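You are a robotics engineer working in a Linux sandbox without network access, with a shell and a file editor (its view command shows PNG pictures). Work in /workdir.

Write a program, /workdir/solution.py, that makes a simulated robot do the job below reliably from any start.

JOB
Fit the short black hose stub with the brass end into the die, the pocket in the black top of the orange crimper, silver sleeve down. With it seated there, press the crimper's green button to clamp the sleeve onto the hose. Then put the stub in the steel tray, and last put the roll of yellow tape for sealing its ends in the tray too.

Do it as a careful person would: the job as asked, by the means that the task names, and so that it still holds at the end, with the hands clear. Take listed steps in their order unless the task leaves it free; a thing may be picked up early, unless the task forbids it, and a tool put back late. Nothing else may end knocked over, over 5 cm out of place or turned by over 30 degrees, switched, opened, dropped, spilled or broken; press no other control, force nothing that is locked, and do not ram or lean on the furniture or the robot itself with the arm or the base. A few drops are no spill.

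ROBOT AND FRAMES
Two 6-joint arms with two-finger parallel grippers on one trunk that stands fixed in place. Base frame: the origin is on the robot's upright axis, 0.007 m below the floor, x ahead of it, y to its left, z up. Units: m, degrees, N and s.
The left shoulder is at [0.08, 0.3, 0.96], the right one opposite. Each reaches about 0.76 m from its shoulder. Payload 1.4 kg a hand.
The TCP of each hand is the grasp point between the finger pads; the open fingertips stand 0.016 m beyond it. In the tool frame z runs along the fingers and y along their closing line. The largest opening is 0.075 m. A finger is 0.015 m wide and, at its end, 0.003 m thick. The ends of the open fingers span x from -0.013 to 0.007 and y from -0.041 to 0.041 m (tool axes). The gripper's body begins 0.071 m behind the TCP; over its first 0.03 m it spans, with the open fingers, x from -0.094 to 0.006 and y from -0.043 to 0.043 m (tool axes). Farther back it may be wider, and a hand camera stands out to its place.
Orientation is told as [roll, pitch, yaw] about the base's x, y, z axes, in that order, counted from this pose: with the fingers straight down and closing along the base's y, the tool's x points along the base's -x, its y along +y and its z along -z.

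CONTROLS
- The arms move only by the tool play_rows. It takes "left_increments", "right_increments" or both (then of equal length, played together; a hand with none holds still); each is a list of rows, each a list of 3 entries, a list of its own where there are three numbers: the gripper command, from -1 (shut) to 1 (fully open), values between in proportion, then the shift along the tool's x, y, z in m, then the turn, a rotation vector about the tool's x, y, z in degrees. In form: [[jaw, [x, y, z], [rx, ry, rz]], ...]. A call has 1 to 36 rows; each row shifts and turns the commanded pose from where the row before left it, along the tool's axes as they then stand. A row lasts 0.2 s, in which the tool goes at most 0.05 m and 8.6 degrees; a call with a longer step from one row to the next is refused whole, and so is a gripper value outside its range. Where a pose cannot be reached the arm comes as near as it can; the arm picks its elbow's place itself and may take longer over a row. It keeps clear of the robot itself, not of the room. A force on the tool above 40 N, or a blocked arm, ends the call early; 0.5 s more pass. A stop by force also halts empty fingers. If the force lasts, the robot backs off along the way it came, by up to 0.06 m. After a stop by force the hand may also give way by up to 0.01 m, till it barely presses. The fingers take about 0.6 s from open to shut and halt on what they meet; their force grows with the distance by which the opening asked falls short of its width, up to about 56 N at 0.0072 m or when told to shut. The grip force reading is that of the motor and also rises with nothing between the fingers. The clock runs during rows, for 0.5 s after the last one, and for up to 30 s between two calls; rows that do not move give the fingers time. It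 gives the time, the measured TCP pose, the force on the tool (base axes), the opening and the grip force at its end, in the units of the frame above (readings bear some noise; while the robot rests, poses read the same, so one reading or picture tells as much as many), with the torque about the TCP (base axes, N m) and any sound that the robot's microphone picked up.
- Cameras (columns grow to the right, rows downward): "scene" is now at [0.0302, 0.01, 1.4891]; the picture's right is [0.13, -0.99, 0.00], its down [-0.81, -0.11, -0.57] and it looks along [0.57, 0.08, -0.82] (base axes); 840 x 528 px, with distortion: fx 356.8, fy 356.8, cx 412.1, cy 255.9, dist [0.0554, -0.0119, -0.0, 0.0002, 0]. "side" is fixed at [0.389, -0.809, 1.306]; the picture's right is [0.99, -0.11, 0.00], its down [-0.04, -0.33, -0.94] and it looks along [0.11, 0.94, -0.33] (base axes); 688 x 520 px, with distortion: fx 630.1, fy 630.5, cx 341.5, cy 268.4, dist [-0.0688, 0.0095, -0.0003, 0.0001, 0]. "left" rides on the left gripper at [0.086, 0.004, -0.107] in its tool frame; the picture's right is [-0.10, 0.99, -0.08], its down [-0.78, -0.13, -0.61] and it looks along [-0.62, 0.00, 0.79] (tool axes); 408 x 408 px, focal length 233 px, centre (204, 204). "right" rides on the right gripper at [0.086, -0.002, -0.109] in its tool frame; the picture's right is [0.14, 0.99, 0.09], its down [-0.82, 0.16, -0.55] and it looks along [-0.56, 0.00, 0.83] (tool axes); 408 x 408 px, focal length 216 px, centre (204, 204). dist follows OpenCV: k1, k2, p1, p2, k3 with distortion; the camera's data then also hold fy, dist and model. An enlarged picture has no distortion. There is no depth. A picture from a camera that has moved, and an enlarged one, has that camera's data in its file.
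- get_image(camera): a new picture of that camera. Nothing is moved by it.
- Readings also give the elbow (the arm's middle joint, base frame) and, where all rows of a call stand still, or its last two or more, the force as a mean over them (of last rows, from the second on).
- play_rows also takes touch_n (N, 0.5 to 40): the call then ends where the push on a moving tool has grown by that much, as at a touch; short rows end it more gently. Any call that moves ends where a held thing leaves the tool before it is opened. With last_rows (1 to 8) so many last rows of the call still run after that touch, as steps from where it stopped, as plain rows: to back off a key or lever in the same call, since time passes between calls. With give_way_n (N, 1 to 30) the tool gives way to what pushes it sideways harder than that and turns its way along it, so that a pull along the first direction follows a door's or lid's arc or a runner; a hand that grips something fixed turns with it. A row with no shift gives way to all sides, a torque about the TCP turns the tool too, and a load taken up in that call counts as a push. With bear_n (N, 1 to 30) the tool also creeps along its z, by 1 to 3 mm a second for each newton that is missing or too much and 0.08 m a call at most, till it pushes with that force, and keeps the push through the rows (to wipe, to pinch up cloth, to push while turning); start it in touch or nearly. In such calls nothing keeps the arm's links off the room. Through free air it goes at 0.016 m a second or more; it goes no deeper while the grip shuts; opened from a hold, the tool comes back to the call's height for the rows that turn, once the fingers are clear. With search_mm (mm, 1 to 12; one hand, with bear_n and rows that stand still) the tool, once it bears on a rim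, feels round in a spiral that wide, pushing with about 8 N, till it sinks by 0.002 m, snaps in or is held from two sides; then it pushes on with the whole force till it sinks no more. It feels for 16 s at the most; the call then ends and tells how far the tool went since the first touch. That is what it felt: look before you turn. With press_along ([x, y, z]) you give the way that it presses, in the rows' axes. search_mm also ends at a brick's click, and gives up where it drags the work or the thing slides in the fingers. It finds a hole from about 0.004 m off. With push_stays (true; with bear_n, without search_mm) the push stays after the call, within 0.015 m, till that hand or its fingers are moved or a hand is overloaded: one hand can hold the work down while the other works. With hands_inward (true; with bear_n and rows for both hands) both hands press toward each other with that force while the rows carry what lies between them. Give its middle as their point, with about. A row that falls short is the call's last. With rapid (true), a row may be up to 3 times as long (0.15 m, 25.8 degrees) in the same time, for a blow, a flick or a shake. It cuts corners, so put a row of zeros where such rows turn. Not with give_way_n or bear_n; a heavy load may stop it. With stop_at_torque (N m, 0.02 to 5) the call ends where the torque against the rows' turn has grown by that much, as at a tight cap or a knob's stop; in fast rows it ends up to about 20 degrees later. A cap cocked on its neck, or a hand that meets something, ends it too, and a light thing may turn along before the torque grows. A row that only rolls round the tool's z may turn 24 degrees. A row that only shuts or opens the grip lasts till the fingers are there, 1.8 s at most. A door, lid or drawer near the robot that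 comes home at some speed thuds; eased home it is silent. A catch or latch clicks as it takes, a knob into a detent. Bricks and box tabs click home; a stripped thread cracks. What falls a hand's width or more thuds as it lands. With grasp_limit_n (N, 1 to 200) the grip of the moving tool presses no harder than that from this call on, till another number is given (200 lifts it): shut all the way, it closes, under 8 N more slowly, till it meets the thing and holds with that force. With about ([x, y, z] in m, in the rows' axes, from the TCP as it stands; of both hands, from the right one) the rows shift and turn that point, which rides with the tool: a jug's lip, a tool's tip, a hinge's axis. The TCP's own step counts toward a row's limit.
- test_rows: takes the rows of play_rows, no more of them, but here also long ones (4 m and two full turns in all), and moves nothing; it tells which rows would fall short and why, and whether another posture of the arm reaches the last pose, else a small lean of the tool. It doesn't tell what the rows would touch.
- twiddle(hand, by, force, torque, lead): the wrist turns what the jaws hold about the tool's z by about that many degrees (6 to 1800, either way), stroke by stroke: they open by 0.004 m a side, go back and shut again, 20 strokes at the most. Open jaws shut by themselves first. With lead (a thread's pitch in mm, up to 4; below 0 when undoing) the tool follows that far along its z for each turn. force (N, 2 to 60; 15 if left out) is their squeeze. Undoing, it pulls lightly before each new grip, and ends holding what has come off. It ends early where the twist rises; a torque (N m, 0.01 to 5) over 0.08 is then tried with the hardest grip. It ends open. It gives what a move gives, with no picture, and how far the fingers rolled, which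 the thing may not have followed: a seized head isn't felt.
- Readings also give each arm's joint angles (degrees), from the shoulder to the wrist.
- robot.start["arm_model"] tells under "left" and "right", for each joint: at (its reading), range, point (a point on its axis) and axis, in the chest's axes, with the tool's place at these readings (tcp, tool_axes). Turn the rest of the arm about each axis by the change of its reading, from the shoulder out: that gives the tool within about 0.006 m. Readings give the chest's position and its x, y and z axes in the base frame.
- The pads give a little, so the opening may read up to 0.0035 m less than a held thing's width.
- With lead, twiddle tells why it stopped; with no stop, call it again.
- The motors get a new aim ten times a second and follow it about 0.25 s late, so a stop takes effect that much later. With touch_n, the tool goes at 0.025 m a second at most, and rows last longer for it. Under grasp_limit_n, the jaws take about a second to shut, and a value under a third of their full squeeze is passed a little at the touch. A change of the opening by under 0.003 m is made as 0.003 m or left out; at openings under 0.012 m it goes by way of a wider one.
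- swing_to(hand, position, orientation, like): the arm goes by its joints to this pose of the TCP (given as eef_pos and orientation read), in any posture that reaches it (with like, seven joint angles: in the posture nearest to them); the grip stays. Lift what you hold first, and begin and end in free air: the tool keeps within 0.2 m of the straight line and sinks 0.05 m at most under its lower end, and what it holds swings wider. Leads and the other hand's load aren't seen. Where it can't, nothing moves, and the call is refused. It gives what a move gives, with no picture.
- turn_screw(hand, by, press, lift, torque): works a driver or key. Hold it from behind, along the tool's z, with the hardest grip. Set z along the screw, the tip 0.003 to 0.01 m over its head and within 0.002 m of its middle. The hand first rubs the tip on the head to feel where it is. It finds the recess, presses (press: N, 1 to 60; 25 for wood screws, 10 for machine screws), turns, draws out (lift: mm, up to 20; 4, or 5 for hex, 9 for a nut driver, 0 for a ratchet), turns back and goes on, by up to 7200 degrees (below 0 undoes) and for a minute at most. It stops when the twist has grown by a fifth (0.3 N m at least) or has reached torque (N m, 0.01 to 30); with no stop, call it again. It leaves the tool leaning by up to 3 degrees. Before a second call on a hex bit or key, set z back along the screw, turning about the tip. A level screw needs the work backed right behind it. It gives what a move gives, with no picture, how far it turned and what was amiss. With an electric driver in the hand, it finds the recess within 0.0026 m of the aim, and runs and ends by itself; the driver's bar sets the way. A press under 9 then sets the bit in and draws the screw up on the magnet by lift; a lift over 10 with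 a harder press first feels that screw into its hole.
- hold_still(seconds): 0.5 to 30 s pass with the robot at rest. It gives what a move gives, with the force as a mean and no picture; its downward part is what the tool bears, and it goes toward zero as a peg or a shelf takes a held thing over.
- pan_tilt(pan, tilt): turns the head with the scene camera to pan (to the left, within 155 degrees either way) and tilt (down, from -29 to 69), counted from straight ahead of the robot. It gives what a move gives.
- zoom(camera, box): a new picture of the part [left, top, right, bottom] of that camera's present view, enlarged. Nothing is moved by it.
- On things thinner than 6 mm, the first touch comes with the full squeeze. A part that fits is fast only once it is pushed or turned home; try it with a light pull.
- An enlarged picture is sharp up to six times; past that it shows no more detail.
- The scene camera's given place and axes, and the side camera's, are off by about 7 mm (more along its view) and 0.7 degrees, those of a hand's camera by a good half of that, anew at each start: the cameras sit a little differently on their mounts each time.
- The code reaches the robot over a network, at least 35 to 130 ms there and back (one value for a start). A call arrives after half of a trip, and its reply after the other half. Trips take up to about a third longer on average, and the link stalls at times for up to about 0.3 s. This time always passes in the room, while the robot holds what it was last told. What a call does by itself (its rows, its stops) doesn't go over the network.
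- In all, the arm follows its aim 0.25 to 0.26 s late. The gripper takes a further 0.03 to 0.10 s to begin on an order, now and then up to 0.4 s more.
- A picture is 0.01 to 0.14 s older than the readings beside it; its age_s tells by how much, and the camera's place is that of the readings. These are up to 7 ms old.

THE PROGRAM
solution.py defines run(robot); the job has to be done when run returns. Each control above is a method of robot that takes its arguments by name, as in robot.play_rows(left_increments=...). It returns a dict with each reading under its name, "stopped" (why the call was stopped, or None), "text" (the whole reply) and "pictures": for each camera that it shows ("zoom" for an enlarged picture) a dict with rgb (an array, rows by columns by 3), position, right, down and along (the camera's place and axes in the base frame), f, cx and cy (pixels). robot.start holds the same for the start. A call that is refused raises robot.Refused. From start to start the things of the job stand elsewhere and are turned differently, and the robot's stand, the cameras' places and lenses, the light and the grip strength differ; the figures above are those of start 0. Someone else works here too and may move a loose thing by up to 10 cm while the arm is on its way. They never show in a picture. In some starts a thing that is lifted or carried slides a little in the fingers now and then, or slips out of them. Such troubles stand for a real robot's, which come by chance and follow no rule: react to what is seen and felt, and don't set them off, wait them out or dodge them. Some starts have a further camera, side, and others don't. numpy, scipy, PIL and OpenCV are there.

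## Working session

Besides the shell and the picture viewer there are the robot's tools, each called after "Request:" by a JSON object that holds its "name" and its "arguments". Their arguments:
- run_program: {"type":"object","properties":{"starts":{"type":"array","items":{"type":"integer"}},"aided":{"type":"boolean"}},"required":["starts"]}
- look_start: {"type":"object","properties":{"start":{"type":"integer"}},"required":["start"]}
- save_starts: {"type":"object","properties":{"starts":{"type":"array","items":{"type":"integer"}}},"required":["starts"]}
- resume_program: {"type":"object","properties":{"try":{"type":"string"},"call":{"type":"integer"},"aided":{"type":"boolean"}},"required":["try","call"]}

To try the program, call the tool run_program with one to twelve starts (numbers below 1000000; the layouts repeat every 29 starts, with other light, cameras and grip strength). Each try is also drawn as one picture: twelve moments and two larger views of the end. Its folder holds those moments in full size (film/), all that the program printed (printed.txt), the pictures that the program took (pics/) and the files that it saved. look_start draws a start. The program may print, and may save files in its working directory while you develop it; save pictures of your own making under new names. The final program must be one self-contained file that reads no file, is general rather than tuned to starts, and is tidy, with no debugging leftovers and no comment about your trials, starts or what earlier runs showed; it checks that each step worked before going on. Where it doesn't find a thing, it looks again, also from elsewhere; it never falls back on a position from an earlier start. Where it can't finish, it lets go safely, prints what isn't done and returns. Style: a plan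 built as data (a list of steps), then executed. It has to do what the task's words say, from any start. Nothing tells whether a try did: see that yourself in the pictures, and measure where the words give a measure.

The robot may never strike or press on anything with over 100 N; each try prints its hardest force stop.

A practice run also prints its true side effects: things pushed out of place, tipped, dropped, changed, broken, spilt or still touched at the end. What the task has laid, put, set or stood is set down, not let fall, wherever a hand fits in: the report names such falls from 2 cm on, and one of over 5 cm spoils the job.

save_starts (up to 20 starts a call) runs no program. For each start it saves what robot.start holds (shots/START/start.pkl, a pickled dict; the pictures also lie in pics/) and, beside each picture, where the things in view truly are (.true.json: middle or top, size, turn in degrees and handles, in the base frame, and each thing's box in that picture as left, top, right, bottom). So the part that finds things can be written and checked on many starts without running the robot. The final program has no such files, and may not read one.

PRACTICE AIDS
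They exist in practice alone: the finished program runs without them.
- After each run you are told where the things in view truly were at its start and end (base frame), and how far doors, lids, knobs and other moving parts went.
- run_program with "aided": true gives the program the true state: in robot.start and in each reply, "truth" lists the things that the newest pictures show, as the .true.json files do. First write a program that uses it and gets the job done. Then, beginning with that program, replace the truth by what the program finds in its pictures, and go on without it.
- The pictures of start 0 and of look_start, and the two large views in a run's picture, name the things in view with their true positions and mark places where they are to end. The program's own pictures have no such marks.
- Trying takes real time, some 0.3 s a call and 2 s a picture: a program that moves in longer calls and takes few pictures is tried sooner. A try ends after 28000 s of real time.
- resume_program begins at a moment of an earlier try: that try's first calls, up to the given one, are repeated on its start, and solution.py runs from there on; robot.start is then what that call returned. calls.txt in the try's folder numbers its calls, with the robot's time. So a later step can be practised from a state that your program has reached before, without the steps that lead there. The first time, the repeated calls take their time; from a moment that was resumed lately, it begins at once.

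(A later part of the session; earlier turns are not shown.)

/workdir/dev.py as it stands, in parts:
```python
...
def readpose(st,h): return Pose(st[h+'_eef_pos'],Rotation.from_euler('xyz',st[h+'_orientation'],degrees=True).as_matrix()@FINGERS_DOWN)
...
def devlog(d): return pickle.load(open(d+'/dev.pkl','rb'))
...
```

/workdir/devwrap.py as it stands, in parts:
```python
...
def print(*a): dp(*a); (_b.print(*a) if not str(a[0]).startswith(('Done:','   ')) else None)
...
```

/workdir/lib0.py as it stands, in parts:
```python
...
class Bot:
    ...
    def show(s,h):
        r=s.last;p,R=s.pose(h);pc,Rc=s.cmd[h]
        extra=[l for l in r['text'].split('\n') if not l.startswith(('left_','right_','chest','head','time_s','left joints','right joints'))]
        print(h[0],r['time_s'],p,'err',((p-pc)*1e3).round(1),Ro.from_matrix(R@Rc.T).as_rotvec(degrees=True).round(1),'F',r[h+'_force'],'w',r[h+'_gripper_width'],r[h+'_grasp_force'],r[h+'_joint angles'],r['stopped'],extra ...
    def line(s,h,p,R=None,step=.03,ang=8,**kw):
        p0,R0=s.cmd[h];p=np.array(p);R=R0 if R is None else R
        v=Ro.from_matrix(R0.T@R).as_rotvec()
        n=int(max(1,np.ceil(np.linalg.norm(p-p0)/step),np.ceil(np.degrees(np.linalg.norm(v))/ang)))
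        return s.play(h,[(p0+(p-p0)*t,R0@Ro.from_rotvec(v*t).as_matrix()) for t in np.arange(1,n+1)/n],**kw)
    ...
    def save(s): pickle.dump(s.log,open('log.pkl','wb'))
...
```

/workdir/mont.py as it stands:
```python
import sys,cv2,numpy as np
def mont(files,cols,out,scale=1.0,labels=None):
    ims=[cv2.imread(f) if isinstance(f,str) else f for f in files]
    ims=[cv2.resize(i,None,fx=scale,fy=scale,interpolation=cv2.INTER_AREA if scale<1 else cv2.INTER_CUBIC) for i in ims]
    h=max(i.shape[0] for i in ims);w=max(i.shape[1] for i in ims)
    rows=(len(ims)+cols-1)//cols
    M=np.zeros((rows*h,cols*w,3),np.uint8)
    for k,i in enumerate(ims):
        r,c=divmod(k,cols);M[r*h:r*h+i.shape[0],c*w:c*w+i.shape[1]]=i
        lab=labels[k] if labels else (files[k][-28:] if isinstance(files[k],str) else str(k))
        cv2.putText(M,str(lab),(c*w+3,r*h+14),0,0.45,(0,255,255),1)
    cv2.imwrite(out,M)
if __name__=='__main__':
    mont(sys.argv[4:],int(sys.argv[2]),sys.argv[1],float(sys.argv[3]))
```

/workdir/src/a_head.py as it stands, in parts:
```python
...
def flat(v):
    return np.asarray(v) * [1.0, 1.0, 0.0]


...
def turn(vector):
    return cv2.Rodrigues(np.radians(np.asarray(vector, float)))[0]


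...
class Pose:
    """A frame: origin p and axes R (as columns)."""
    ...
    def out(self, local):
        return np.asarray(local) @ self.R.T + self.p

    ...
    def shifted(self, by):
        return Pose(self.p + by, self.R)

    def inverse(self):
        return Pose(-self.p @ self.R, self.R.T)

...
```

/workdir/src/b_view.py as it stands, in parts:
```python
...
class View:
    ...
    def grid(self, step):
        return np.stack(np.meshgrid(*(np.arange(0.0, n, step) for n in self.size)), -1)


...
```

```bash
cd /workdir && sed -n '/stayed seated/,$p' runs/018_start2/dev.txt | cut -c1-170 | awk '!s[$1 $2]++ || /^Done|^Could/'; echo; sed -n '/find the tray/,$p' runs/018_start1/dev.txt | cut -c1-170 | awk '!s[$1 $2]++ || /^Done|^Could/'
```

```text
Done: see that the stub stayed seated.
   [90] choose_pose 1.5s None cost inf
   [96] fit_stub 0.1s score [0.59] foot [-2.   7.7 62.8] lean 1.7 (true 0) err [0.2 0.7 2.8]
   [99] fit_stub 0.1s score [0.61] foot [ 3.7  5.3 58.1] lean 2.2 (true 0) err [ 1.2 -0.7 -2. ]
   [106] fit_stub 0.1s score [0.62] foot [ 4.8  7.  73. ] lean 1.7 (true 0) err [ 6.8  0.1 12.9]
   [111] fit_stub 0.1s score [0.56] foot [10.2  4.9 71.6] lean 1.1 (true 0) err [ 9.7 -1.  11.5]
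   [119] grip 0.0166 lag [-0.8 -0.7 13.9]
   [122] fit_stub 0.1s score [0.71] foot [ 18.6   4.3 133.2] lean 8.8 (true 5) err [12.6 -0.9 16.4]
   [122] slid 12.6 mid [15.1  0.7  8.4] axis [-99.9   0.6  -4. ] open 0.0166
Done: take the clamped stub.
   [122] choose_pose 1.8s right pitch 15 q [  39.6   51.4   50.6   59.     5.6 -112.4] reach 8 leeway [0.7 0.7 0.9] cost 1.8
   [129] fit_stub 0.1s score [0.71] foot [-187.8  231.8   62.7] lean 86.8 (true 89) err [14.6 -0.6  7.9]
   [129] slid 11.3 mid [18.6  0.8 12. ] axis [-99.1   0.3 -13.2] open 0.0163
   [129] choose_pose 2.0s right pitch 15 q [  41.3   52.2   49.9   58.9    0.5 -112.5] reach 8 leeway [0.7 0.7 0.9] cost 1.4
   [132] fit_stub 0.1s score [0.73] foot [-186.1  236.9   61.6] lean 89.8 (true 93) err [13.4 -0.   6.9]
   [132] slid 2.8 mid [18.7  1.2 13.3] axis [-98.9  -0.1 -15. ] open 0.0163
   [134] fit_stub 0.1s score [0.35] foot [-189.3  249.    59.6] lean 89.3 (true 93) err [ 8.6 11.1  5.5]
   [139] fit_stub 0.1s score [0.66] foot [-186.4  242.9   21.2] lean 88.7 (true 94) err [ 4.9 -0.6  1.9]
   [139] slid 3.7 mid [17.9  1.3 14.6] axis [-98.4   0.2 -17.8] open 0.0163
   [139] let_go lag [-0.4  3.5 14.4] F [6.8, 7.6, 3.2] true height 21.000000000000018 tilt 94
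     moved [-3. -6. -6.]
Done: lay the stub in the tray.
   [144] find_tray 0.7s score 0.6299999952316284 at [570.7  58.9 868.6] err [ -4.  -0. -17.] yaw 30/-151.0
   [145] stub_likenesses 1.2s 1
   [145] fit_stub 0.1s score [0.61] foot [-194.1  239.2   15.5] lean 90.4 (true 91) err [ 0.5  0.8 -0. ]
Done: see that the stub is in the tray.
   [146] find_tray 0.8s score 0.6299999952316284 at [570.7  58.9 868.6] err [ -4.  -0. -17.] yaw 30/-151.0
   [147] find_tape 0.1s score 0.6000000238418579 at [534.8 242.3 868.6] err [-0.1  2.5 -9. ] yaw -0/54.0
   [148] fit_tape 0.1s score [0.8] at [534.  241.1 868.5] err [-1.   1.3 -9.1] yaw -0/54.0
   [148] choose_pose 3.4s left pitch 27 q [-6.4 31.3 84.8 36.4 -0.7 -2.7] reach 96 leeway [2.1 2.3 3.7] cost 0.2
   [152] fit_tape 0.1s score [0.8] at [537.2 236.6 867.8] err [ 2.2 -3.2 -9.7] yaw -0/54.0
   [157] fit_tape 0.0s score [0.8] at [537.6 235.9 868. ] err [ 2.6 -3.9 -9.5] yaw -0/54.0
   [161] grip 0.0622 lag [-0.9  0.4  2. ]
   [164] fit_tape 0.1s score [0.7] at [541.4 234.8 940. ] err [ 2.4 -4.  -7.6] yaw -0/55.0
   [164] slid 2.1 mid [-2.4 -0.4  9.7] axis [-47.   -1.4 -88.3] open 0.0622
Done: pick up the tape.
   [164] choose_pose 1.9s left pitch 28 q [-20.1  51.4  50.9  50.   -9.4  16.4] reach 27 leeway [0.9 1.  1. ] cost 0.1
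   [170] fit_tape 0.1s score [0.6] at [576.7  89.1 920.3] err [ 0.1 -3.9 -7.3] yaw -35/20.0
   [170] slid 0.3 mid [-2.4 -0.2  9.7] axis [-47.2  -1.  -88.1] open 0.0622
   [172] fit_tape 0.1s score [0.4] at [577.   93.8 917.7] err [ 0.5  0.8 -9.9] yaw -35/20.0
   [180] fit_tape 0.1s score [0.4] at [581.3  85.9 874.2] err [ 3.7 -7.1 -8.3] yaw -35/21.0
   [180] slid 4.6 mid [-5.6 -0.4 12.9] axis [-47.8  -0.5 -87.8] open 0.0622
   [180] let_go lag [ 1.3 -0.9  6.9] F [9.0, -2.4, 2.9] true height 14.000000000000012 tilt 2
     moved [-0.  1. -1.]
Done: lay the tape in the tray.
   [185] find_tray 0.8s score 0.6200000047683716 at [570.7  58.9 868.6] err [ -4.  -0. -17.] yaw 30/-151.0
   [186] find_tape 0.0s score 0.5400000214576721 at [582.   95.6 868.6] err [  4.4   1.6 -13. ] yaw -0/21.0
   [187] fit_tape 0.1s score [0.6] at [580.7  95.1 868.5] err [  3.1   1.1 -13.1] yaw -0/21.0
Done: see that the tape is in the tray.
Done: clear the hands.
calls 187 time 244.0

Done: find the tray, the tape and the stub.
   [30] choose_pose 1.2s right pitch 75 q [ 35.8   9.5 124.2 -29.5  -1.2   0.7] reach 125 leeway [0.8 2.9 3.5] cost 0.1
   [34] fit_stub 0.1s score [0.66] foot [-249.2   46.7    7.8] lean 2.7 (true 0) err [-7.1 -5.7  1.7]
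   [37] fit_stub 0.1s score [0.66] foot [-249.5   45.7    8. ] lean 2.5 (true 0) err [-7.6 -6.6  1.9]
   [41] grip 0.019 lag [-1.8 -0.2 -0.1]
   [44] fit_stub 0.1s score [0.57] foot [-253.2   42.    75.2] lean 2.3 (true 2) err [-11.1  -9.7   4.1]
   [44] slid 8.3 mid [29.   0.4  9.4] axis [-96.4   1.1 -26.4] open 0.019
Done: pick up the stub.
   [46] align_to_crimper 0.0s 0.94
   [47] fit_stub 0.1s score [0.61] foot [-247.    45.6   74. ] lean 1.5 (true 2) err [-6.3 -6.   3. ]
   [47] slid 1.3 mid [29.2  0.3  8.8] axis [-96.7   1.1 -25.5] open 0.019
   [49] fit_stub 0.1s score [0.59] foot [ -2.   -0.9 144.1] lean 7.3 (true 8) err [-7.8 -4.5  2.5]
   [49] slid 2.2 mid [29.   0.1  9.5] axis [-96.2   0.2 -27.3] open 0.019
   [56] fit_stub 0.3s score [0.41, 0.55] foot [  5.2  -3.  119.8] lean 4.8 (true 6) err [-0.7 -0.1 -1.5]
   [63] fit_stub 0.3s score [0.4, 0.56] foot [ 0.5 -0.2 90.8] lean 1.1 (true 2) err [-0.7  0.  -1.2]
   [66] fit_stub 0.3s score [0.39, 0.53] foot [ 1.7 -1.5 77.8] lean 0.2 (true 1) err [-0.4 -0.5 -1.2]
   [69] fit_stub 0.3s score [0.36, 0.52] foot [ 3.5 -3.7 59.1] lean 2.9 (true 2) err [-2.   0.3 -1. ]
   [69] let_go lag [ 1.1 -1.5  5.7] F [7.1, 2.3, 2.4] true height 135.0 tilt 2
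     moved [2. 0. 0.]
Done: seat the stub in the die.
   [72] choose_pose 0.4s right pitch 71 q [ 24.6  32.9 110.8 -34.9 -17.7 -66.3] reach 146 leeway [0.9 1.  1. ] cost 0.2
   [73] grip 0.0 lag [ 0.  -0.  -5.7]
Done: bring the hand to the button.
   [78] fit_stub 0.2s score [0.64, 0.73] foot [ 2.  -1.6 58.9] lean 0.9 (true 0) err [-0.7 -0.5 -1.1]
Done: see that the stub is seated.
   ~~ call 80 heard: click
   [82] jaw_travel 0.0s 13.0 true 0.0134 tip [0.9 0.7 1.8] F [-15.6, -2.4, 3.7]
   [84] jaw_travel 0.0s 13.0 true 0.0134 tip [0.9 0.7 1.8] F [-16.3, -3.1, 4.9]
Done: press the green button.
   [87] fit_stub 0.2s score [0.69, 0.7] foot [ 3.4  6.1 59.1] lean 0.2 (true 0) err [-0.1 -0.8 -0.9]
Done: see that the stub stayed seated.
   [87] choose_pose 1.0s left pitch 84 q [-31.8  56.6  46.4  -8.9  20.2  -3.8] reach 21 leeway [0.3 1.8 1.9] cost 0.9
   [92] fit_stub 0.1s score [0.68] foot [-0.   8.6 60.6] lean 1.7 (true 0) err [-3.7 -0.6  0.5]
   [101] fit_stub 0.1s score [0.67] foot [ 1.7  9.6 65.7] lean 2.1 (true 0) err [-0.2  0.8  5.6]
   [105] fit_stub 0.1s score [0.69] foot [ 0.3  8.5 63.8] lean 1.6 (true 0) err [-2.4 -0.2  3.8]
   [112] grip 0.0209 lag [-1.4 -0.2 13.8]
   [114] fit_stub 0.1s score [0.67] foot [ -7.2   7.6 116.4] lean 3.1 (true 3) err [-4.  -0.3  1.3]
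   [114] slid 5.1 mid [30.9  1.7  4.1] axis [-99.2  -2.6 -12.6] open 0.0209
Done: take the clamped stub.
   [114] choose_pose 1.7s right pitch 41 q [ 62.2  63.   35.9  47.3 -25.5 -58.4] reach 10 leeway [0.1 0.3 0.8] cost 3.9
   [118] fit_stub 0.1s score [0.71] foot [-224.   138.7   59. ] lean 82.7 (true 85) err [-7.8 -8.4  5.5]
   [118] slid 4.4 mid [30.4  1.7  5.7] axis [-98.7  -2.2 -16.1] open 0.0209
   [120] fit_stub 0.1s score [0.17] foot [-215.3  132.2   60.2] lean 82.8 (true 85) err [  1.4 -14.    6.6]
   [124] fit_stub 0.1s score [0.69] foot [-215.9  148.1   16.5] lean 81.2 (true 84) err [-7.1 -8.2  2.9]
   [124] slid 2.7 mid [30.6  2.2  7.9] axis [-98.6  -3.1 -16.3] open 0.0209
   [124] let_go lag [ 2.8  2.4 12.9] F [2.8, 7.6, 3.1] true height 25.00000000000002 tilt 84
     moved [14.  12.1 -9. ]
Done: lay the stub in the tray.
   [129] find_tray 0.7s score 0.6700000166893005 at [435.3 179.2 893.8] err [ -3.3  -2.1 -17. ] yaw 72/-109.0
   [130] stub_likenesses 1.2s 1
   [130] fit_stub 0.1s score [0.65] foot [-195.7  163.5   14.2] lean 89.7 (true 91) err [ 0.3 -0.5 -1.3]
Done: see that the stub is in the tray.
   [131] find_tray 0.8s score 0.6700000166893005 at [435.9 181.1 893.8] err [ -2.7  -0.2 -17. ] yaw 72/-109.0
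   [132] find_tape 0.1s score 0.5299999713897705 at [476.5 388.4 893.8] err [ 1.6  1.9 -9. ] yaw -0/-62.0
   [133] fit_tape 0.1s score [0.8] at [476.  387.6 893.4] err [ 1.1  1.1 -9.4] yaw -0/-62.0
   [133] choose_pose 2.3s left pitch 2 q [12.8 44.6 58.6 72.5 -1.5  1.1] reach 39 leeway [2.2 2.9 3.6] cost 0.0
   [139] fit_tape 0.1s score [0.8] at [477.7 385.7 894.7] err [ 2.8 -0.7 -8.1] yaw -0/-62.0
   [150] fit_tape 0.0s score [0.8] at [477.1 385.8 893.9] err [ 2.2 -0.6 -8.9] yaw -0/-62.0
   [155] grip 0.0616 lag [0.4 0.2 0.4]
   [159] fit_tape 0.0s score [0.8] at [524.7 396.8 969.8] err [ 5.9  1.2 -7. ] yaw 0/-61.0
   [159] slid 1.9 mid [-1.7  0.3  7.6] axis [ -7.5  -0.5 -99.7] open 0.0616
Done: pick up the tape.
   [159] choose_pose 1.4s left pitch 4 q [-23.9  28.1  84.6  60.5   1.1 -21.6] reach 76 leeway [1.  1.1 1.4] cost 0.0
   [163] fit_tape 0.1s score [0.8] at [394.9 139.2 947.4] err [-1.   0.1 -9.4] yaw -14/-75.0
   [163] slid 0.4 mid [-1.7  0.3  7.8] axis [ -7.6  -1.3 -99.7] open 0.0616
   [166] find_tray 0.9s score 0.6700000166893005 at [435.9 181.1 893.8] err [ -2.7  -0.2 -17. ] yaw 72/-109.0
   [166] choose_pose 1.5s left pitch 4 q [-23.7  28.   84.6  60.5   0.5 -22.5] reach 77 leeway [1.  1.1 1.4] cost 0.0
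   [170] fit_tape 0.1s score [0.8] at [397.3 137.  946.1] err [-0.5 -0.1 -9.7] yaw -12/-73.0
   [170] slid 0.9 mid [-2.1  0.4  8. ] axis [ -7.4   0.7 -99.7] open 0.0612
   [171] fit_tape 0.1s score [0.7] at [399.4 139.  943.2] err [  1.6   1.9 -12.6] yaw -12/-73.0
   [176] fit_tape 0.1s score [0.7] at [395.7 134.2 896.2] err [  0.9  -0.9 -11.6] yaw -12/-73.0
   [176] slid 1.9 mid [-2.7  0.6  8.9] axis [ -9.6   1.  -99.5] open 0.0608
   [176] let_go lag [-0.1 -0.5  9.4] F [2.4, -1.4, 7.4] true height 14.000000000000012 tilt 1
     moved [ 0.  0. -1.]
Done: lay the tape in the tray.
   [181] find_tray 0.7s score 0.6700000166893005 at [435.9 181.1 893.8] err [ -2.7  -0.2 -17. ] yaw 72/-109.0
   [182] find_tape 0.1s score 0.5099999904632568 at [398.8 137.2 893.6] err [  4.    2.1 -13.1] yaw 0/-73.0
   [183] fit_tape 0.1s score [0.6] at [397.5 136.8 893.5] err [  2.6   1.7 -13.3] yaw -0/-73.0
Done: see that the tape is in the tray.
Done: clear the hands.
calls 183 time 243.1
```

```bash
cd /workdir && cat >> dev.py <<'E'
def trace(d,h,a,b):
    for n,c,args,r in devlog(d)['log']:
        if a<=n<=b:
            rows=args.get(h+'_increments')
            s=np.sum([x[1] for x in rows],0)*1e3 if rows else None
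            if h+'_eef_pos' in r: print(n,c[:5],len(rows) if rows else '',None if s is None else np.round(readpose(r,h).R@s,1),'pos',np.round(np.array(r[h+'_eef_pos'])*1e3,1),'q',r[h+'_joint angles'],'F',r[h+'_force'],r[h+'_gripper_width'])
E
python3 -c "
exec(open('dev.py').read())
trace('runs/018_start1','right',88,114)
trace('runs/018_start2','right',92,122)
"
```

```text
88 play_  None pos [ 555.9 -153.   926.8] q [27.1, 25.8, 0.0, 123.4, -39.1, 110.3, -65.5] F [3.8, 0.0, -1.6] 0.0
89 play_ 1 [0. 0. 0.] pos [ 558.  -155.1  931.2] q [26.9, 25.6, 0.0, 123.4, -40.0, 110.6, -65.6] F [1.0, -0.6, -2.9] 0.0456
90 play_ 18 [103.4 -19.  106.2] pos [ 653.4  -47.9 1048.9] q [26.9, 34.9, 0.0, 79.6, -15.2, 105.3, 0.9] F [-5.1, -2.2, -1.0] 0.0456
91 play_ 3 [14.5  2.3 -2.4] pos [ 667.8  -44.7 1046.9] q [26.5, 38.3, 0.0, 74.5, -13.8, 105.0, 0.9] F [-5.4, -2.8, -0.5] 0.0456
93 play_ 2 [-6.3 -0.2  6.4] pos [ 665.5  -44.4 1040.7] q [26.6, 38.2, 0.0, 75.5, -14.0, 105.1, 0.9] F [5.1, 2.2, 0.1] 0.0456
94 play_ 2 [-0.4  0.5  6. ] pos [ 665.3  -44.6 1045.1] q [26.7, 37.9, 0.0, 75.5, -14.4, 105.5, 1.2] F [8.0, 4.5, -0.4] 0.0456
95 play_ 2 [-0.5  1.4  1.6] pos [ 664.9  -42.6 1045.6] q [26.8, 37.9, 0.0, 75.5, -14.4, 105.2, 1.2] F [1.0, 0.2, -2.1] 0.0456
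96 play_ 2 [ 0.2 -1.5  1.3] pos [ 665.   -44.3 1047.7] q [26.6, 37.7, 0.0, 75.5, -14.4, 105.1, 1.2] F [4.2, 2.4, 0.8] 0.0456
97 play_ 5 [ 40.    6.4 -11.5] pos [ 700.9  -37.2 1049.5] q [25.5, 46.9, 0.0, 60.0, -8.7, 103.7, 0.9] F [-7.4, -3.2, -1.5] 0.0456
98 play_ 2 [ 1.2 -0.2 -6.7] pos [ 702.5  -37.  1044.4] q [25.5, 47.6, 0.0, 59.4, -8.3, 104.0, 0.9] F [-7.4, -3.7, -1.5] 0.0456
99 play_ 2 [-0.4  0.1 -5.3] pos [ 702.9  -37.  1043.7] q [25.6, 47.8, 0.0, 59.4, -8.6, 104.2, 0.9] F [-1.0, 0.1, 1.9] 0.0456
100 play_ 2 [-1.1  0.4 -5.4] pos [ 702.4  -36.9 1040.9] q [25.6, 47.8, 0.0, 59.7, -8.6, 104.1, 0.6] F [-1.2, 0.0, 2.1] 0.0456
102 play_ 2 [ 4.8  1.5 11. ] pos [ 705.9  -36.  1043.7] q [25.5, 49.1, 0.0, 56.2, -5.8, 104.0, 0.6] F [-8.6, -3.3, -1.8] 0.0456
103 play_ 2 [0.1 0.8 4. ] pos [ 706.9  -35.1 1046.7] q [25.5, 49.1, 0.0, 56.5, -7.1, 104.0, 0.8] F [3.0, 2.0, 1.6] 0.0456
104 play_ 2 [0. 0. 0.] pos [ 706.9  -35.1 1046.6] q [25.5, 49.1, 0.0, 56.5, -7.1, 104.0, 0.8] F [2.0, 1.2, 1.8] 0.0456
106 play_ 2 [-3.9 -1.5  2.5] pos [ 704.3  -36.2 1034. ] q [25.5, 48.7, 0.0, 59.1, -8.3, 104.0, 0.8] F [12.0, 5.3, 0.9] 0.0456
107 play_ 2 [-0.1  0.2 12.6] pos [ 704.4  -36.  1041.9] q [25.5, 48.5, 0.0, 58.0, -7.3, 104.0, 0.8] F [2.5, 1.2, -1.9] 0.0456
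108 play_ 2 [-0.7 -0.4 -0.6] pos [ 704.6  -36.2 1041.8] q [25.5, 48.5, 0.0, 58.0, -7.3, 103.9, 0.8] F [2.1, 1.6, -1.0] 0.0456
109 play_ 2 [-0.8 -0.2  0. ] pos [ 703.5  -36.4 1045.9] q [25.6, 48.1, 0.0, 58.3, -7.6, 104.3, 0.8] F [7.0, 3.1, 1.0] 0.0456
110 play_ 3 [ 7.6  1.9 -6.9] pos [ 708.   -35.4 1057.2] q [25.5, 48.9, 0.0, 55.4, -6.8, 104.1, 0.9] F [-9.8, -5.0, -2.1] 0.0456
111 play_ 1 [0. 0. 0.] pos [ 708.1  -36.4 1057.4] q [25.4, 48.8, 0.0, 55.4, -6.8, 104.2, 0.8] F [-0.4, 0.8, 1.7] 0.0209
112 play_ 1 [0. 0. 0.] pos [ 708.1  -36.4 1057.4] q [25.4, 48.8, 0.0, 55.4, -6.8, 104.2, 0.8] F [-0.1, 0.0, 1.0] 0.0209
113 play_ 8 [-0.7 -0.1 69.8] pos [ 705.4  -37.7 1111.9] q [25.4, 52.1, 0.0, 35.1, 12.2, 103.9, 0.8] F [-13.5, -6.1, -5.9] 0.0209
92 play_ 1 [0. 0. 0.] pos [ 663.5 -323.8  942.1] q [-1.3, 35.9, 0.0, 107.6, -40.3, 79.5, -70.2] F [2.1, 0.2, 0.7] 0.0462
93 play_ 24 [ 67.5 -65.8  50.2] pos [ 748.5 -207.4 1038.2] q [7.1, 46.7, 0.0, 75.4, -36.9, 88.5, 3.5] F [-0.1, -1.2, 1.0] 0.0462
94 play_ 3 [16.   1.5  4.3] pos [ 763.3 -205.5 1038.9] q [7.1, 50.3, 0.0, 68.6, -33.7, 88.5, 3.5] F [-7.2, -0.7, 1.9] 0.0462
95 play_ 2 [ 0.3  0.4 -1. ] pos [ 763.5 -205.3 1038.5] q [7.1, 50.4, 0.0, 68.6, -33.7, 88.5, 3.5] F [-5.6, -0.8, 1.0] 0.0462
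97 play_ 2 [-1.6  1.  14.1] pos [ 763.3 -204.4 1039.2] q [7.2, 50.3, 0.0, 68.2, -32.8, 88.6, 3.5] F [-4.9, -1.3, -2.0] 0.0462
98 play_ 5 [ 39.3   3.5 -11. ] pos [ 802.2 -200.5 1040.4] q [7.1, 62.5, 0.0, 45.3, -22.5, 88.6, 3.4] F [-10.0, -0.9, -0.1] 0.0462
100 play_ 2 [ 0.4 -2.5 -9.3] pos [ 803.6 -201.9 1033.9] q [7.0, 63.2, 0.0, 45.3, -23.2, 88.5, 3.4] F [-1.9, 0.4, 2.0] 0.0462
101 play_ 2 [-1.9  0.5 11.1] pos [ 803.4 -201.7 1033.9] q [7.0, 63.1, 0.0, 45.4, -23.0, 88.4, 3.7] F [-2.7, 0.2, -0.5] 0.0462
102 play_ 2 [-0.9  0.2  3.6] pos [ 802.6 -201.8 1029.9] q [6.9, 63.0, 0.0, 46.2, -23.6, 88.2, 3.7] F [6.6, 1.4, 0.0] 0.0462
103 play_ 2 [0.4 0.1 8.9] pos [ 802.5 -201.7 1030.3] q [6.9, 63.0, 0.0, 46.2, -23.5, 88.2, 3.7] F [-1.5, -0.1, -2.4] 0.0462
104 play_ 2 [ 0.1 -0.2  4.7] pos [ 803.  -200.8 1035.2] q [7.1, 63.0, 0.0, 45.4, -23.0, 88.6, 3.6] F [0.9, -0.5, -2.1] 0.0462
105 play_ 2 [0. 0. 0.] pos [ 803.  -200.8 1035.2] q [7.1, 63.0, 0.0, 45.4, -23.0, 88.6, 3.6] F [0.6, -0.1, -1.3] 0.0462
107 play_ 3 [6.6 0.8 3.8] pos [ 805.  -200.8 1072.2] q [7.1, 63.3, 0.0, 38.2, -18.2, 88.6, 3.3] F [-7.6, -1.6, 0.7] 0.0462
108 play_ 2 [  1.7   0.1 -17.1] pos [ 808.4 -200.9 1044.5] q [7.0, 65.5, 0.0, 37.7, -17.0, 88.3, 3.6] F [-9.6, -1.9, -1.8] 0.0462
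109 play_ 2 [-1.1 -0.1 14.2] pos [ 808.8 -200.4 1049.4] q [7.0, 65.4, 0.0, 37.7, -18.0, 88.4, 3.6] F [0.5, 0.2, -0.8] 0.0462
110 play_ 2 [0. 0. 0.] pos [ 808.8 -200.4 1049.4] q [7.0, 65.4, 0.0, 37.7, -18.0, 88.4, 3.6] F [0.9, 0.1, 0.4] 0.0462
112 play_ 2 [  3.2  -1.8 -10.6] pos [ 809.5 -201.4 1052.4] q [6.9, 65.9, 0.0, 36.1, -17.0, 88.1, 3.6] F [-9.0, -0.3, -0.4] 0.0462
113 play_ 2 [ 1.1 -1.3 -2.3] pos [ 811.7 -201.4 1047.7] q [6.9, 67.1, 0.0, 34.4, -16.1, 88.4, 3.6] F [-9.5, -1.2, -0.9] 0.0462
114 play_ 2 [-2.1 -0.2  8.1] pos [ 811.6 -202.2 1040.6] q [6.9, 67.1, 0.0, 35.5, -16.6, 88.4, 3.6] F [5.1, 0.5, 0.7] 0.0462
115 play_ 2 [-0.7  0.4  9.8] pos [ 811.8 -201.4 1046.7] q [6.8, 67.0, 0.0, 35.2, -17.1, 88.1, 3.6] F [8.5, 0.7, 0.1] 0.0462
116 play_ 2 [-1.1 -1.1 -3.2] pos [ 811.7 -201.7 1044.8] q [6.9, 67.0, 0.0, 35.2, -16.6, 88.4, 3.6] F [7.2, 0.4, 0.4] 0.0462
117 play_ 2 [ 7.5  0.8 -3.6] pos [ 815.3 -202.2 1063.5] q [6.8, 69.8, 0.0, 26.9, -12.8, 88.4, 3.5] F [-6.0, -1.1, -0.2] 0.0462
118 play_ 1 [0. 0. 0.] pos [ 816.2 -202.6 1063. ] q [6.8, 70.4, 0.0, 26.0, -12.6, 88.5, 3.5] F [7.2, 1.3, 2.8] 0.0166
119 play_ 1 [0. 0. 0.] pos [ 816.3 -202.6 1062.7] q [6.8, 70.4, 0.0, 26.0, -12.6, 88.5, 3.5] F [5.1, 0.1, 2.2] 0.0166
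120 play_ 8 [-13.8  -1.7  76.8] pos [ 807.5 -204.  1093. ] q [6.8, 65.5, 0.0, 29.8, -12.6, 88.5, 3.6] F [0.4, -1.0, -2.2] 0.0166
121 play_ 2 [-4.5  1.6 28.5] pos [ 804.3 -203.1 1120.2] q [6.8, 64.2, 0.0, 29.9, -15.3, 88.2, 3.6] F [3.9, 0.3, -2.0] 0.0166
```

```bash
cd /workdir && cat >> dev.py <<'E'
def cmds(d,h):
    L=devlog(d);st=L['start'];base=flat(st['arm_model'][h]['point'][0])+st['chest position']
    C=readpose(st,h)
    for n,c,args,r in L['log']:
        rows=args.get(h+'_increments')
        if rows:
            Q=[]
            for _,s,t in rows: C=Pose(C.out(s),C.R@turn(t));Q.append(inverse(C.shifted(-base))[0])
            if r['stopped'] or 'out of reach' in r['text']: C=readpose(r,h)
            yield n,np.array(Q),inverse(readpose(r,h).shifted(-base))[0],r
E
python3 -c "
exec(open('dev.py').read())
np.set_printoptions(precision=2,suppress=True,linewidth=170,floatmode='fixed',sign=' ')
for d,a,b in (('runs/018_start1',88,125),('runs/018_start2',92,122)):
  p=None
  for n,Q,q,r in cmds(d,'right'):
    if a<=n<=b: print(n,'dcmd',(Q[-1]-p[0])[:4],'dq',(q-p[1])[:4],'cmd-q',(Q[-1]-q)[:5],'q-read',(q[1:4]-np.array(r['right_joint angles'])[[1,3,4]]))
    p=Q[-1],q
"
```

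```text
89 dcmd [ 0.00  0.00  0.00  0.00] dq [-0.25 -0.10 -0.07 -0.87] cmd-q [ 0.53 -0.51  0.35  0.17 -0.09] q-read [ 0.07 -0.05  0.03]
90 dcmd [ -0.58  10.72 -44.94  24.87] dq [ -0.02   9.21 -43.78  24.72] cmd-q [-0.02  1.00 -0.81  0.32 -0.08] q-read [-0.02 -0.03 -0.05]
91 dcmd [-0.49  3.49 -5.17  1.65] dq [-0.39  3.51 -5.18  1.57] cmd-q [-0.13  0.98 -0.80  0.41  0.09] q-read [ 0.08 -0.11  0.12]
93 dcmd [ 0.35 -1.74  1.98 -0.83] dq [ 0.12 -0.12  1.09 -0.37] cmd-q [ 0.10 -0.64  0.09 -0.05 -0.40] q-read [ 0.06 -0.02 -0.05]
94 dcmd [ 0.10 -0.40  0.03 -0.45] dq [ 0.09 -0.29 -0.02 -0.23] cmd-q [ 0.12 -0.75  0.14 -0.26 -0.17] q-read [ 0.07 -0.05  0.12]
95 dcmd [-0.01 -0.17  0.05 -0.06] dq [ 0.13  0.04 -0.09 -0.05] cmd-q [-0.02 -0.95  0.28 -0.27  0.26] q-read [ 0.11 -0.14  0.07]
96 dcmd [-0.18 -0.20  0.12 -0.02] dq [-0.18 -0.29  0.17 -0.10] cmd-q [-0.02 -0.87  0.23 -0.20  0.36] q-read [ 0.02  0.04 -0.03]
97 dcmd [ -1.24  10.95 -16.72   6.52] dq [ -1.12   9.18 -15.53   5.69] cmd-q [-0.14  0.90 -0.96  0.64  0.05] q-read [ 0.00  0.01 -0.04]
98 dcmd [ 0.08  0.73 -0.25  0.08] dq [ 0.00  0.76 -0.64  0.39] cmd-q [-0.07  0.87 -0.57  0.33 -0.33] q-read [ 0.06 -0.03 -0.06]
99 dcmd [ 0.07  0.12  0.75 -0.60] dq [ 0.05  0.13  0.02 -0.26] cmd-q [-0.04  0.86  0.16 -0.02 -0.30] q-read [-0.01 -0.01 -0.01]
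100 dcmd [ 0.01  0.01  0.65 -0.06] dq [-0.00  0.03  0.26  0.07] cmd-q [-0.02  0.84  0.55 -0.15 -0.26] q-read [ 0.02 -0.05  0.06]
102 dcmd [-0.09  1.17 -4.16  2.50] dq [-0.05  1.32 -3.53  2.82] cmd-q [-0.06  0.69 -0.08 -0.47 -0.08] q-read [ 0.04 -0.08  0.08]
103 dcmd [ 0.02 -0.37  0.73 -1.47] dq [ 0.03 -0.07  0.41 -1.42] cmd-q [-0.07  0.40  0.24 -0.51  0.00] q-read [-0.03  0.03 -0.04]
104 dcmd [ 0.00  0.00 -0.00  0.00] dq [-0.03 -0.02  0.06 -0.04] cmd-q [-0.04  0.42  0.18 -0.47 -0.13] q-read [-0.05  0.09 -0.09]
106 dcmd [ 0.04 -1.43  2.23 -1.03] dq [ 0.04 -0.28  2.47 -1.17] cmd-q [-0.04 -0.73 -0.05 -0.33 -0.06] q-read [ 0.07 -0.04 -0.06]
107 dcmd [ 0.00 -0.45 -1.55  1.42] dq [-0.01 -0.22 -1.13  1.05] cmd-q [-0.02 -0.96 -0.47  0.04 -0.11] q-read [ 0.05 -0.07 -0.01]
108 dcmd [ 0.02 -0.27  0.74 -0.60] dq [-0.03  0.03 -0.03  0.00] cmd-q [ 0.03 -1.26  0.30 -0.56 -0.27] q-read [ 0.08 -0.11 -0.01]
109 dcmd [ 0.06 -0.30  0.70 -0.60] dq [ 0.09 -0.50  0.32 -0.22] cmd-q [-0.01 -1.06  0.68 -0.94 -0.16] q-read [-0.02 -0.09  0.07]
110 dcmd [-0.23  2.72 -3.94  1.96] dq [-0.14  0.80 -2.82  0.72] cmd-q [-0.10  0.86 -0.43  0.30  0.06] q-read [-0.02 -0.01 -0.01]
111 dcmd [ 0.00  0.00  0.00  0.00] dq [-0.00 -0.04  0.04 -0.01] cmd-q [-0.10  0.90 -0.47  0.31  0.37] q-read [ 0.04  0.03 -0.02]
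112 dcmd [ 0.00  0.00  0.00  0.00] dq [ 0.00  0.00  0.00  0.00] cmd-q [-0.10  0.90 -0.47  0.31  0.37] q-read [ 0.04  0.03 -0.02]
113 dcmd [  0.00   3.65 -22.80  19.15] dq [ -0.09   3.33 -20.34  18.91] cmd-q [-0.01  1.22 -2.93  0.55 -0.04] q-read [ 0.07 -0.01 -0.11]
115 dcmd [37.46  7.41 -8.18 43.39] dq [37.26  7.59 -8.02 43.48] cmd-q [ 0.19  1.04 -3.10  0.46 -0.86] q-read [-0.04 -0.02 -0.02]
116 dcmd [-0.63  4.75 -4.48  4.97] dq [-0.30  4.01 -4.28  4.10] cmd-q [-0.14  1.78 -3.30  1.33 -0.63] q-read [-0.23  0.49 -0.32]
117 dcmd [-0.08  0.57  0.00  0.03] dq [-0.11  1.52 -2.43  1.61] cmd-q [-0.10  0.83 -0.87 -0.25 -1.13] q-read [ 0.59 -1.24  0.69]
121 dcmd [ 0.00  1.03  0.00 -1.83] dq [ 0.03  0.58  0.88 -2.04] cmd-q [-0.14  1.29 -1.74 -0.04 -1.04] q-read [ 0.26 -0.47  0.24]
122 dcmd [ 0.00 -4.05 12.43 -9.37] dq [-0.02 -1.76 10.36 -8.44] cmd-q [-0.12 -1.01  0.33 -0.96 -0.81] q-read [-0.09  0.10 -0.10]
123 dcmd [ 0.00 -0.82  5.24 -4.42] dq [-0.02 -1.80  4.55 -4.76] cmd-q [-0.10 -0.03  1.03 -0.63 -0.50] q-read [ 0.01 -0.16  0.04]
125 dcmd [-0.05 -0.42 -1.48  0.23] dq [-0.08 -0.47  0.71 -0.32] cmd-q [-0.07  0.02 -1.16 -0.08 -0.59] q-read [-0.05  0.05 -0.08]
92 dcmd [ 0.00  0.00  0.00  0.00] dq [-0.25 -0.86  0.37 -1.36] cmd-q [ 0.02  0.12  0.08  0.29  0.12] q-read [-0.01 -0.02  0.06]
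93 dcmd [  8.64  11.59 -31.92   2.47] dq [  8.37  10.83 -32.27   3.39] cmd-q [ 0.28  0.87  0.43 -0.63 -0.20] q-read [ 0.02 -0.09  0.05]
94 dcmd [-0.07  3.64 -7.55  3.81] dq [ 0.01  3.60 -6.72  3.13] cmd-q [ 0.21  0.91 -0.40  0.04 -0.09] q-read [ 0.02 -0.01 -0.01]
95 dcmd [ 0.04  0.19  0.05 -0.40] dq [ 0.02  0.07 -0.11  0.13] cmd-q [ 0.23  1.03 -0.23 -0.49 -0.11] q-read [-0.01 -0.12  0.12]
97 dcmd [ 0.13 -1.23 -0.37  0.92] dq [ 0.09 -0.14 -0.31  0.86] cmd-q [ 0.26 -0.05 -0.30 -0.43 -0.19] q-read [-0.05 -0.03  0.07]
98 dcmd [ -0.17  13.03 -22.87  10.74] dq [ -0.08  12.29 -23.05  10.37] cmd-q [ 0.18  0.68 -0.12 -0.05 -0.01] q-read [ 0.04 -0.18  0.14]
100 dcmd [-0.28  0.39  1.28 -1.56] dq [-0.10  0.70  0.10 -0.78] cmd-q [-0.01  0.37  1.05 -0.83  0.52] q-read [ 0.04 -0.07  0.06]
101 dcmd [-0.03 -1.14  0.45 -0.09] dq [-0.05 -0.05 -0.08  0.32] cmd-q [ 0.01 -0.72  1.58 -1.24  0.59] q-read [ 0.09 -0.25  0.17]
102 dcmd [ 0.04 -0.51  0.51 -0.35] dq [-0.03 -0.17  1.10 -0.77] cmd-q [ 0.09 -1.06  0.99 -0.83  0.40] q-read [ 0.01  0.05  0.01]
103 dcmd [ 0.08 -0.22 -1.07  0.71] dq [-0.02 -0.05  0.00  0.04] cmd-q [ 0.19 -1.23 -0.08 -0.15 -0.02] q-read [-0.03  0.05 -0.05]
104 dcmd [ 0.11 -0.18 -0.58  0.59] dq [ 0.17  0.05 -0.95  0.64] cmd-q [ 0.13 -1.46  0.29 -0.20 -0.05] q-read [ 0.01 -0.10  0.08]
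105 dcmd [ 0.00  0.00  0.00  0.00] dq [ 0.00  0.00  0.00  0.00] cmd-q [ 0.13 -1.46  0.29 -0.20 -0.05] q-read [ 0.01 -0.10  0.08]
107 dcmd [-0.00  3.26 -8.01  5.65] dq [ 0.01  0.32 -7.13  4.83] cmd-q [ 0.11  1.48 -0.59  0.62  0.01] q-read [ 0.04 -0.04  0.12]
108 dcmd [-0.13  1.41 -0.32  0.38] dq [-0.12  2.14 -0.52  1.13] cmd-q [ 0.10  0.76 -0.39 -0.12  0.18] q-read [-0.02 -0.05  0.04]
109 dcmd [ 0.02 -0.86  0.28 -1.32] dq [ 0.03 -0.00 -0.09 -0.97] cmd-q [ 0.09 -0.10 -0.02 -0.47  0.07] q-read [ 0.08 -0.14  0.07]
110 dcmd [ 0.00  0.00  0.00  0.00] dq [ 0.00  0.00  0.00  0.00] cmd-q [ 0.09 -0.10 -0.02 -0.47  0.07] q-read [ 0.08 -0.14  0.07]
112 dcmd [-0.25  1.98 -2.63  1.82] dq [-0.16  0.36 -1.34  0.94] cmd-q [ 0.00  1.52 -1.31  0.42  0.12] q-read [-0.07  0.12  0.01]
113 dcmd [ 0.01  0.55 -0.72  0.33] dq [ 0.09  1.29 -1.83  0.92] cmd-q [-0.08  0.79 -0.21 -0.17  0.07] q-read [ 0.02 -0.00  0.02]
114 dcmd [-0.07 -1.37  1.64 -1.08] dq [-0.09 -0.04  1.13 -0.51] cmd-q [-0.06 -0.54  0.31 -0.75  0.29] q-read [-0.02  0.03  0.02]
115 dcmd [ 0.01 -0.45 -0.47  0.00] dq [ 0.00 -0.02 -0.42 -0.52] cmd-q [-0.05 -0.97  0.25 -0.23  0.17] q-read [ 0.06 -0.09 -0.00]
116 dcmd [ 0.00 -0.43  0.48  1.09] dq [ 0.02  0.04 -0.14  0.62] cmd-q [-0.07 -1.43  0.87  0.25  0.03] q-read [ 0.10 -0.23  0.11]
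117 dcmd [-0.01  5.16 -9.32  4.16] dq [-0.07  2.79 -8.21  3.79] cmd-q [-0.02  0.93 -0.24  0.62  0.03] q-read [ 0.09 -0.14  0.10]
118 dcmd [ 0.00  0.00  0.00  0.00] dq [ 0.01  0.58 -0.83  0.05] cmd-q [-0.02  0.36  0.59  0.57  0.25] q-read [ 0.07 -0.07 -0.05]
119 dcmd [ 0.00  0.00  0.00  0.00] dq [ 0.00  0.15 -0.31  0.26] cmd-q [-0.02  0.21  0.90  0.31  0.25] q-read [ 0.21 -0.39  0.22]
120 dcmd [ 0.00 -6.89  2.62 -2.53] dq [-0.03 -5.02  4.05 -0.14] cmd-q [ 0.01 -1.66 -0.53 -2.08  0.25] q-read [ 0.10 -0.13  0.08]
121 dcmd [ 0.08 -0.78 -1.46 -1.45] dq [ 0.02 -1.29  0.09 -2.70] cmd-q [ 0.08 -1.15 -2.09 -0.83  0.27] q-read [ 0.10 -0.14  0.08]
```

```bash
cd /workdir && cat > t2.py <<'E'
exec(open('dev.py').read())
import matplotlib; matplotlib.use('Agg'); import matplotlib.pyplot as plt
rows=[]
for d in sorted(glob.glob('runs/0*')):
    if int(d[5:8])<8: continue
    try: devlog(d)
    except Exception as e: continue
    s=int(d.split('start')[1].split('_')[0])
    for h in('left','right'):
        p=None
        for n,Q,q,r in cmds(d,h):
            if p is not None and not r['stopped'] and 'out of reach' not in r['text'] and q[2]>30:
                QQ=np.vstack([p,Q]);w=r[h+'_gripper_width'];held=r[h+'_grasp_force']>12 and w>0.01
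                for j in range(6):
                    x=QQ[:,j];dd=np.diff(x);dd=dd[np.abs(dd)>1e-3]
                    if not len(dd): continue
                    sg=np.sign(dd[-1]);k=len(dd)
                    while k and np.sign(dd[k-1])==sg:k-=1
                    tr=abs(dd[k:].sum())
                    rows.append((s,h=='left',j,held*(1 if w<.03 else 2),sg,tr,abs(dd[-1]),Q[-1,j]-q[j],*q))
            p=Q[-1]
R=np.array(rows);np.save('fr.npy',R)
q=np.radians(R[:,8:])
a1=.264*np.sin(q[:,1]);a2=.252*np.sin(q[:,1]+q[:,2]-.24);a3=np.sin(q[:,1]+q[:,2]+q[:,3])*.15
arm=[a1+a2+a3,1.5*a1+a2+.6*a3,a2+.6*a3,a3,a3,a3]
fig,ax=plt.subplots(2,3,figsize=(18,10))
for j in range(6):
    for hd,c in((0,'b'),(1,'r'),(2,'g')):
        m=(R[:,2]==j)&(R[:,3]==hd)&(R[:,5]>3)
        for sg,mk in((1,'^'),(-1,'v')):
            mm=m&(R[:,4]==sg);ax.flat[j].scatter(arm[j][mm],R[mm,7],c=c if sg>0 else {'b':'c','r':'m','g':'y'}[c],marker=mk,s=12)
    ax.flat[j].set_ylim(-3,3);ax.flat[j].grid();ax.flat[j].set_title(j)
plt.tight_layout();plt.savefig('v/a.png',dpi=80)
E
python3 t2.py
```

```text
Traceback (most recent call last):
  File "/workdir/t2.py", line 2, in <module>
    import matplotlib; matplotlib.use('Agg'); import matplotlib.pyplot as plt
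    ^^^^^^^^^^^^^^^^^
ModuleNotFoundError: No module named 'matplotlib'
```

View /workdir/v/a.png

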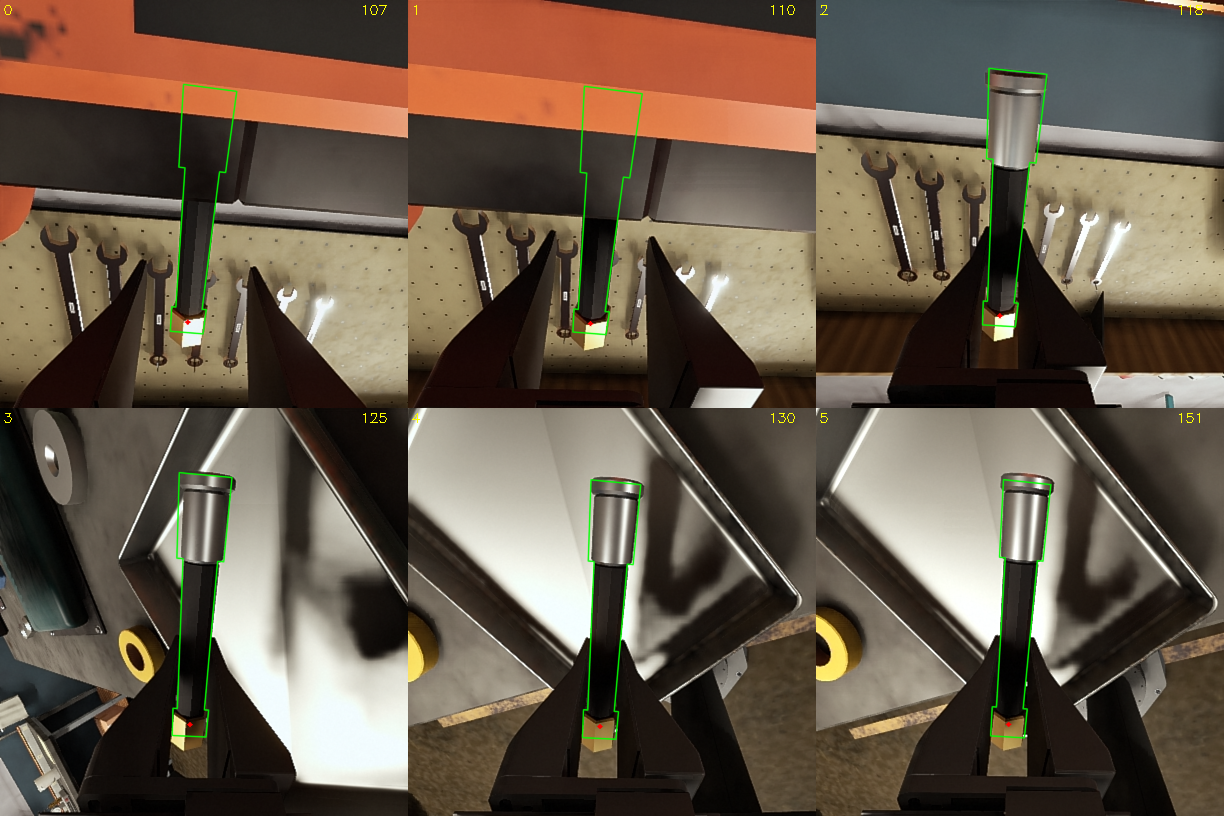

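```bash
cd /workdir && cat >> dev.py <<'E'
class Plot:
    def __init__(s,xl,yl,title='',size=(520,420),gx=None,gy=None):
        s.xl,s.yl,s.size=xl,yl,size;s.im=np.full((size[1],size[0],3),255,np.uint8)
        for x in (gx if gx is not None else np.linspace(*xl,6)):
            a=s.px(x,yl[0]);cv2.line(s.im,a,s.px(x,yl[1]),(220,)*3);cv2.putText(s.im,'%.3g'%x,(a[0]+2,a[1]-4),0,.4,(0,0,0))
        for y in (gy if gy is not None else np.linspace(*yl,7)):
            a=s.px(xl[0],y);cv2.line(s.im,a,s.px(xl[1],y),(220,)*3);cv2.putText(s.im,'%.3g'%y,(a[0]+2,a[1]-4),0,.4,(0,0,0))
        cv2.putText(s.im,str(title),(200,16),0,.5,(0,0,0))
    def px(s,x,y): return int((x-s.xl[0])/(s.xl[1]-s.xl[0])*(s.size[0]-1)),int((s.yl[1]-y)/(s.yl[1]-s.yl[0])*(s.size[1]-1))
    def dots(s,X,Y,c,r=2):
        for x,y in zip(X,Y): cv2.circle(s.im,s.px(x,y),r,c,-1)
E
sed -i '/matplotlib/d; /^fig,ax/,$d' t2.py && cat >> t2.py <<'E'
A=[]
for j in range(6):
    P=Plot((0,float(arm[j].max())),(-3,3),j)
    for hd,c in((0,[(255,0,0),(200,200,0)]),(1,[(0,0,255),(255,0,255)]),(2,[(0,150,0),(0,200,200)])):
        m=(R[:,2]==j)&(R[:,3]==hd)&(R[:,5]>3)
        for k,sg in enumerate((1,-1)):
            mm=m&(R[:,4]==sg);P.dots(arm[j][mm],R[mm,7],c[k])
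    A.append(P.im)
mont(A,3,'v/a.png',1)
E
python3 t2.py
```

```text
(no output)
```

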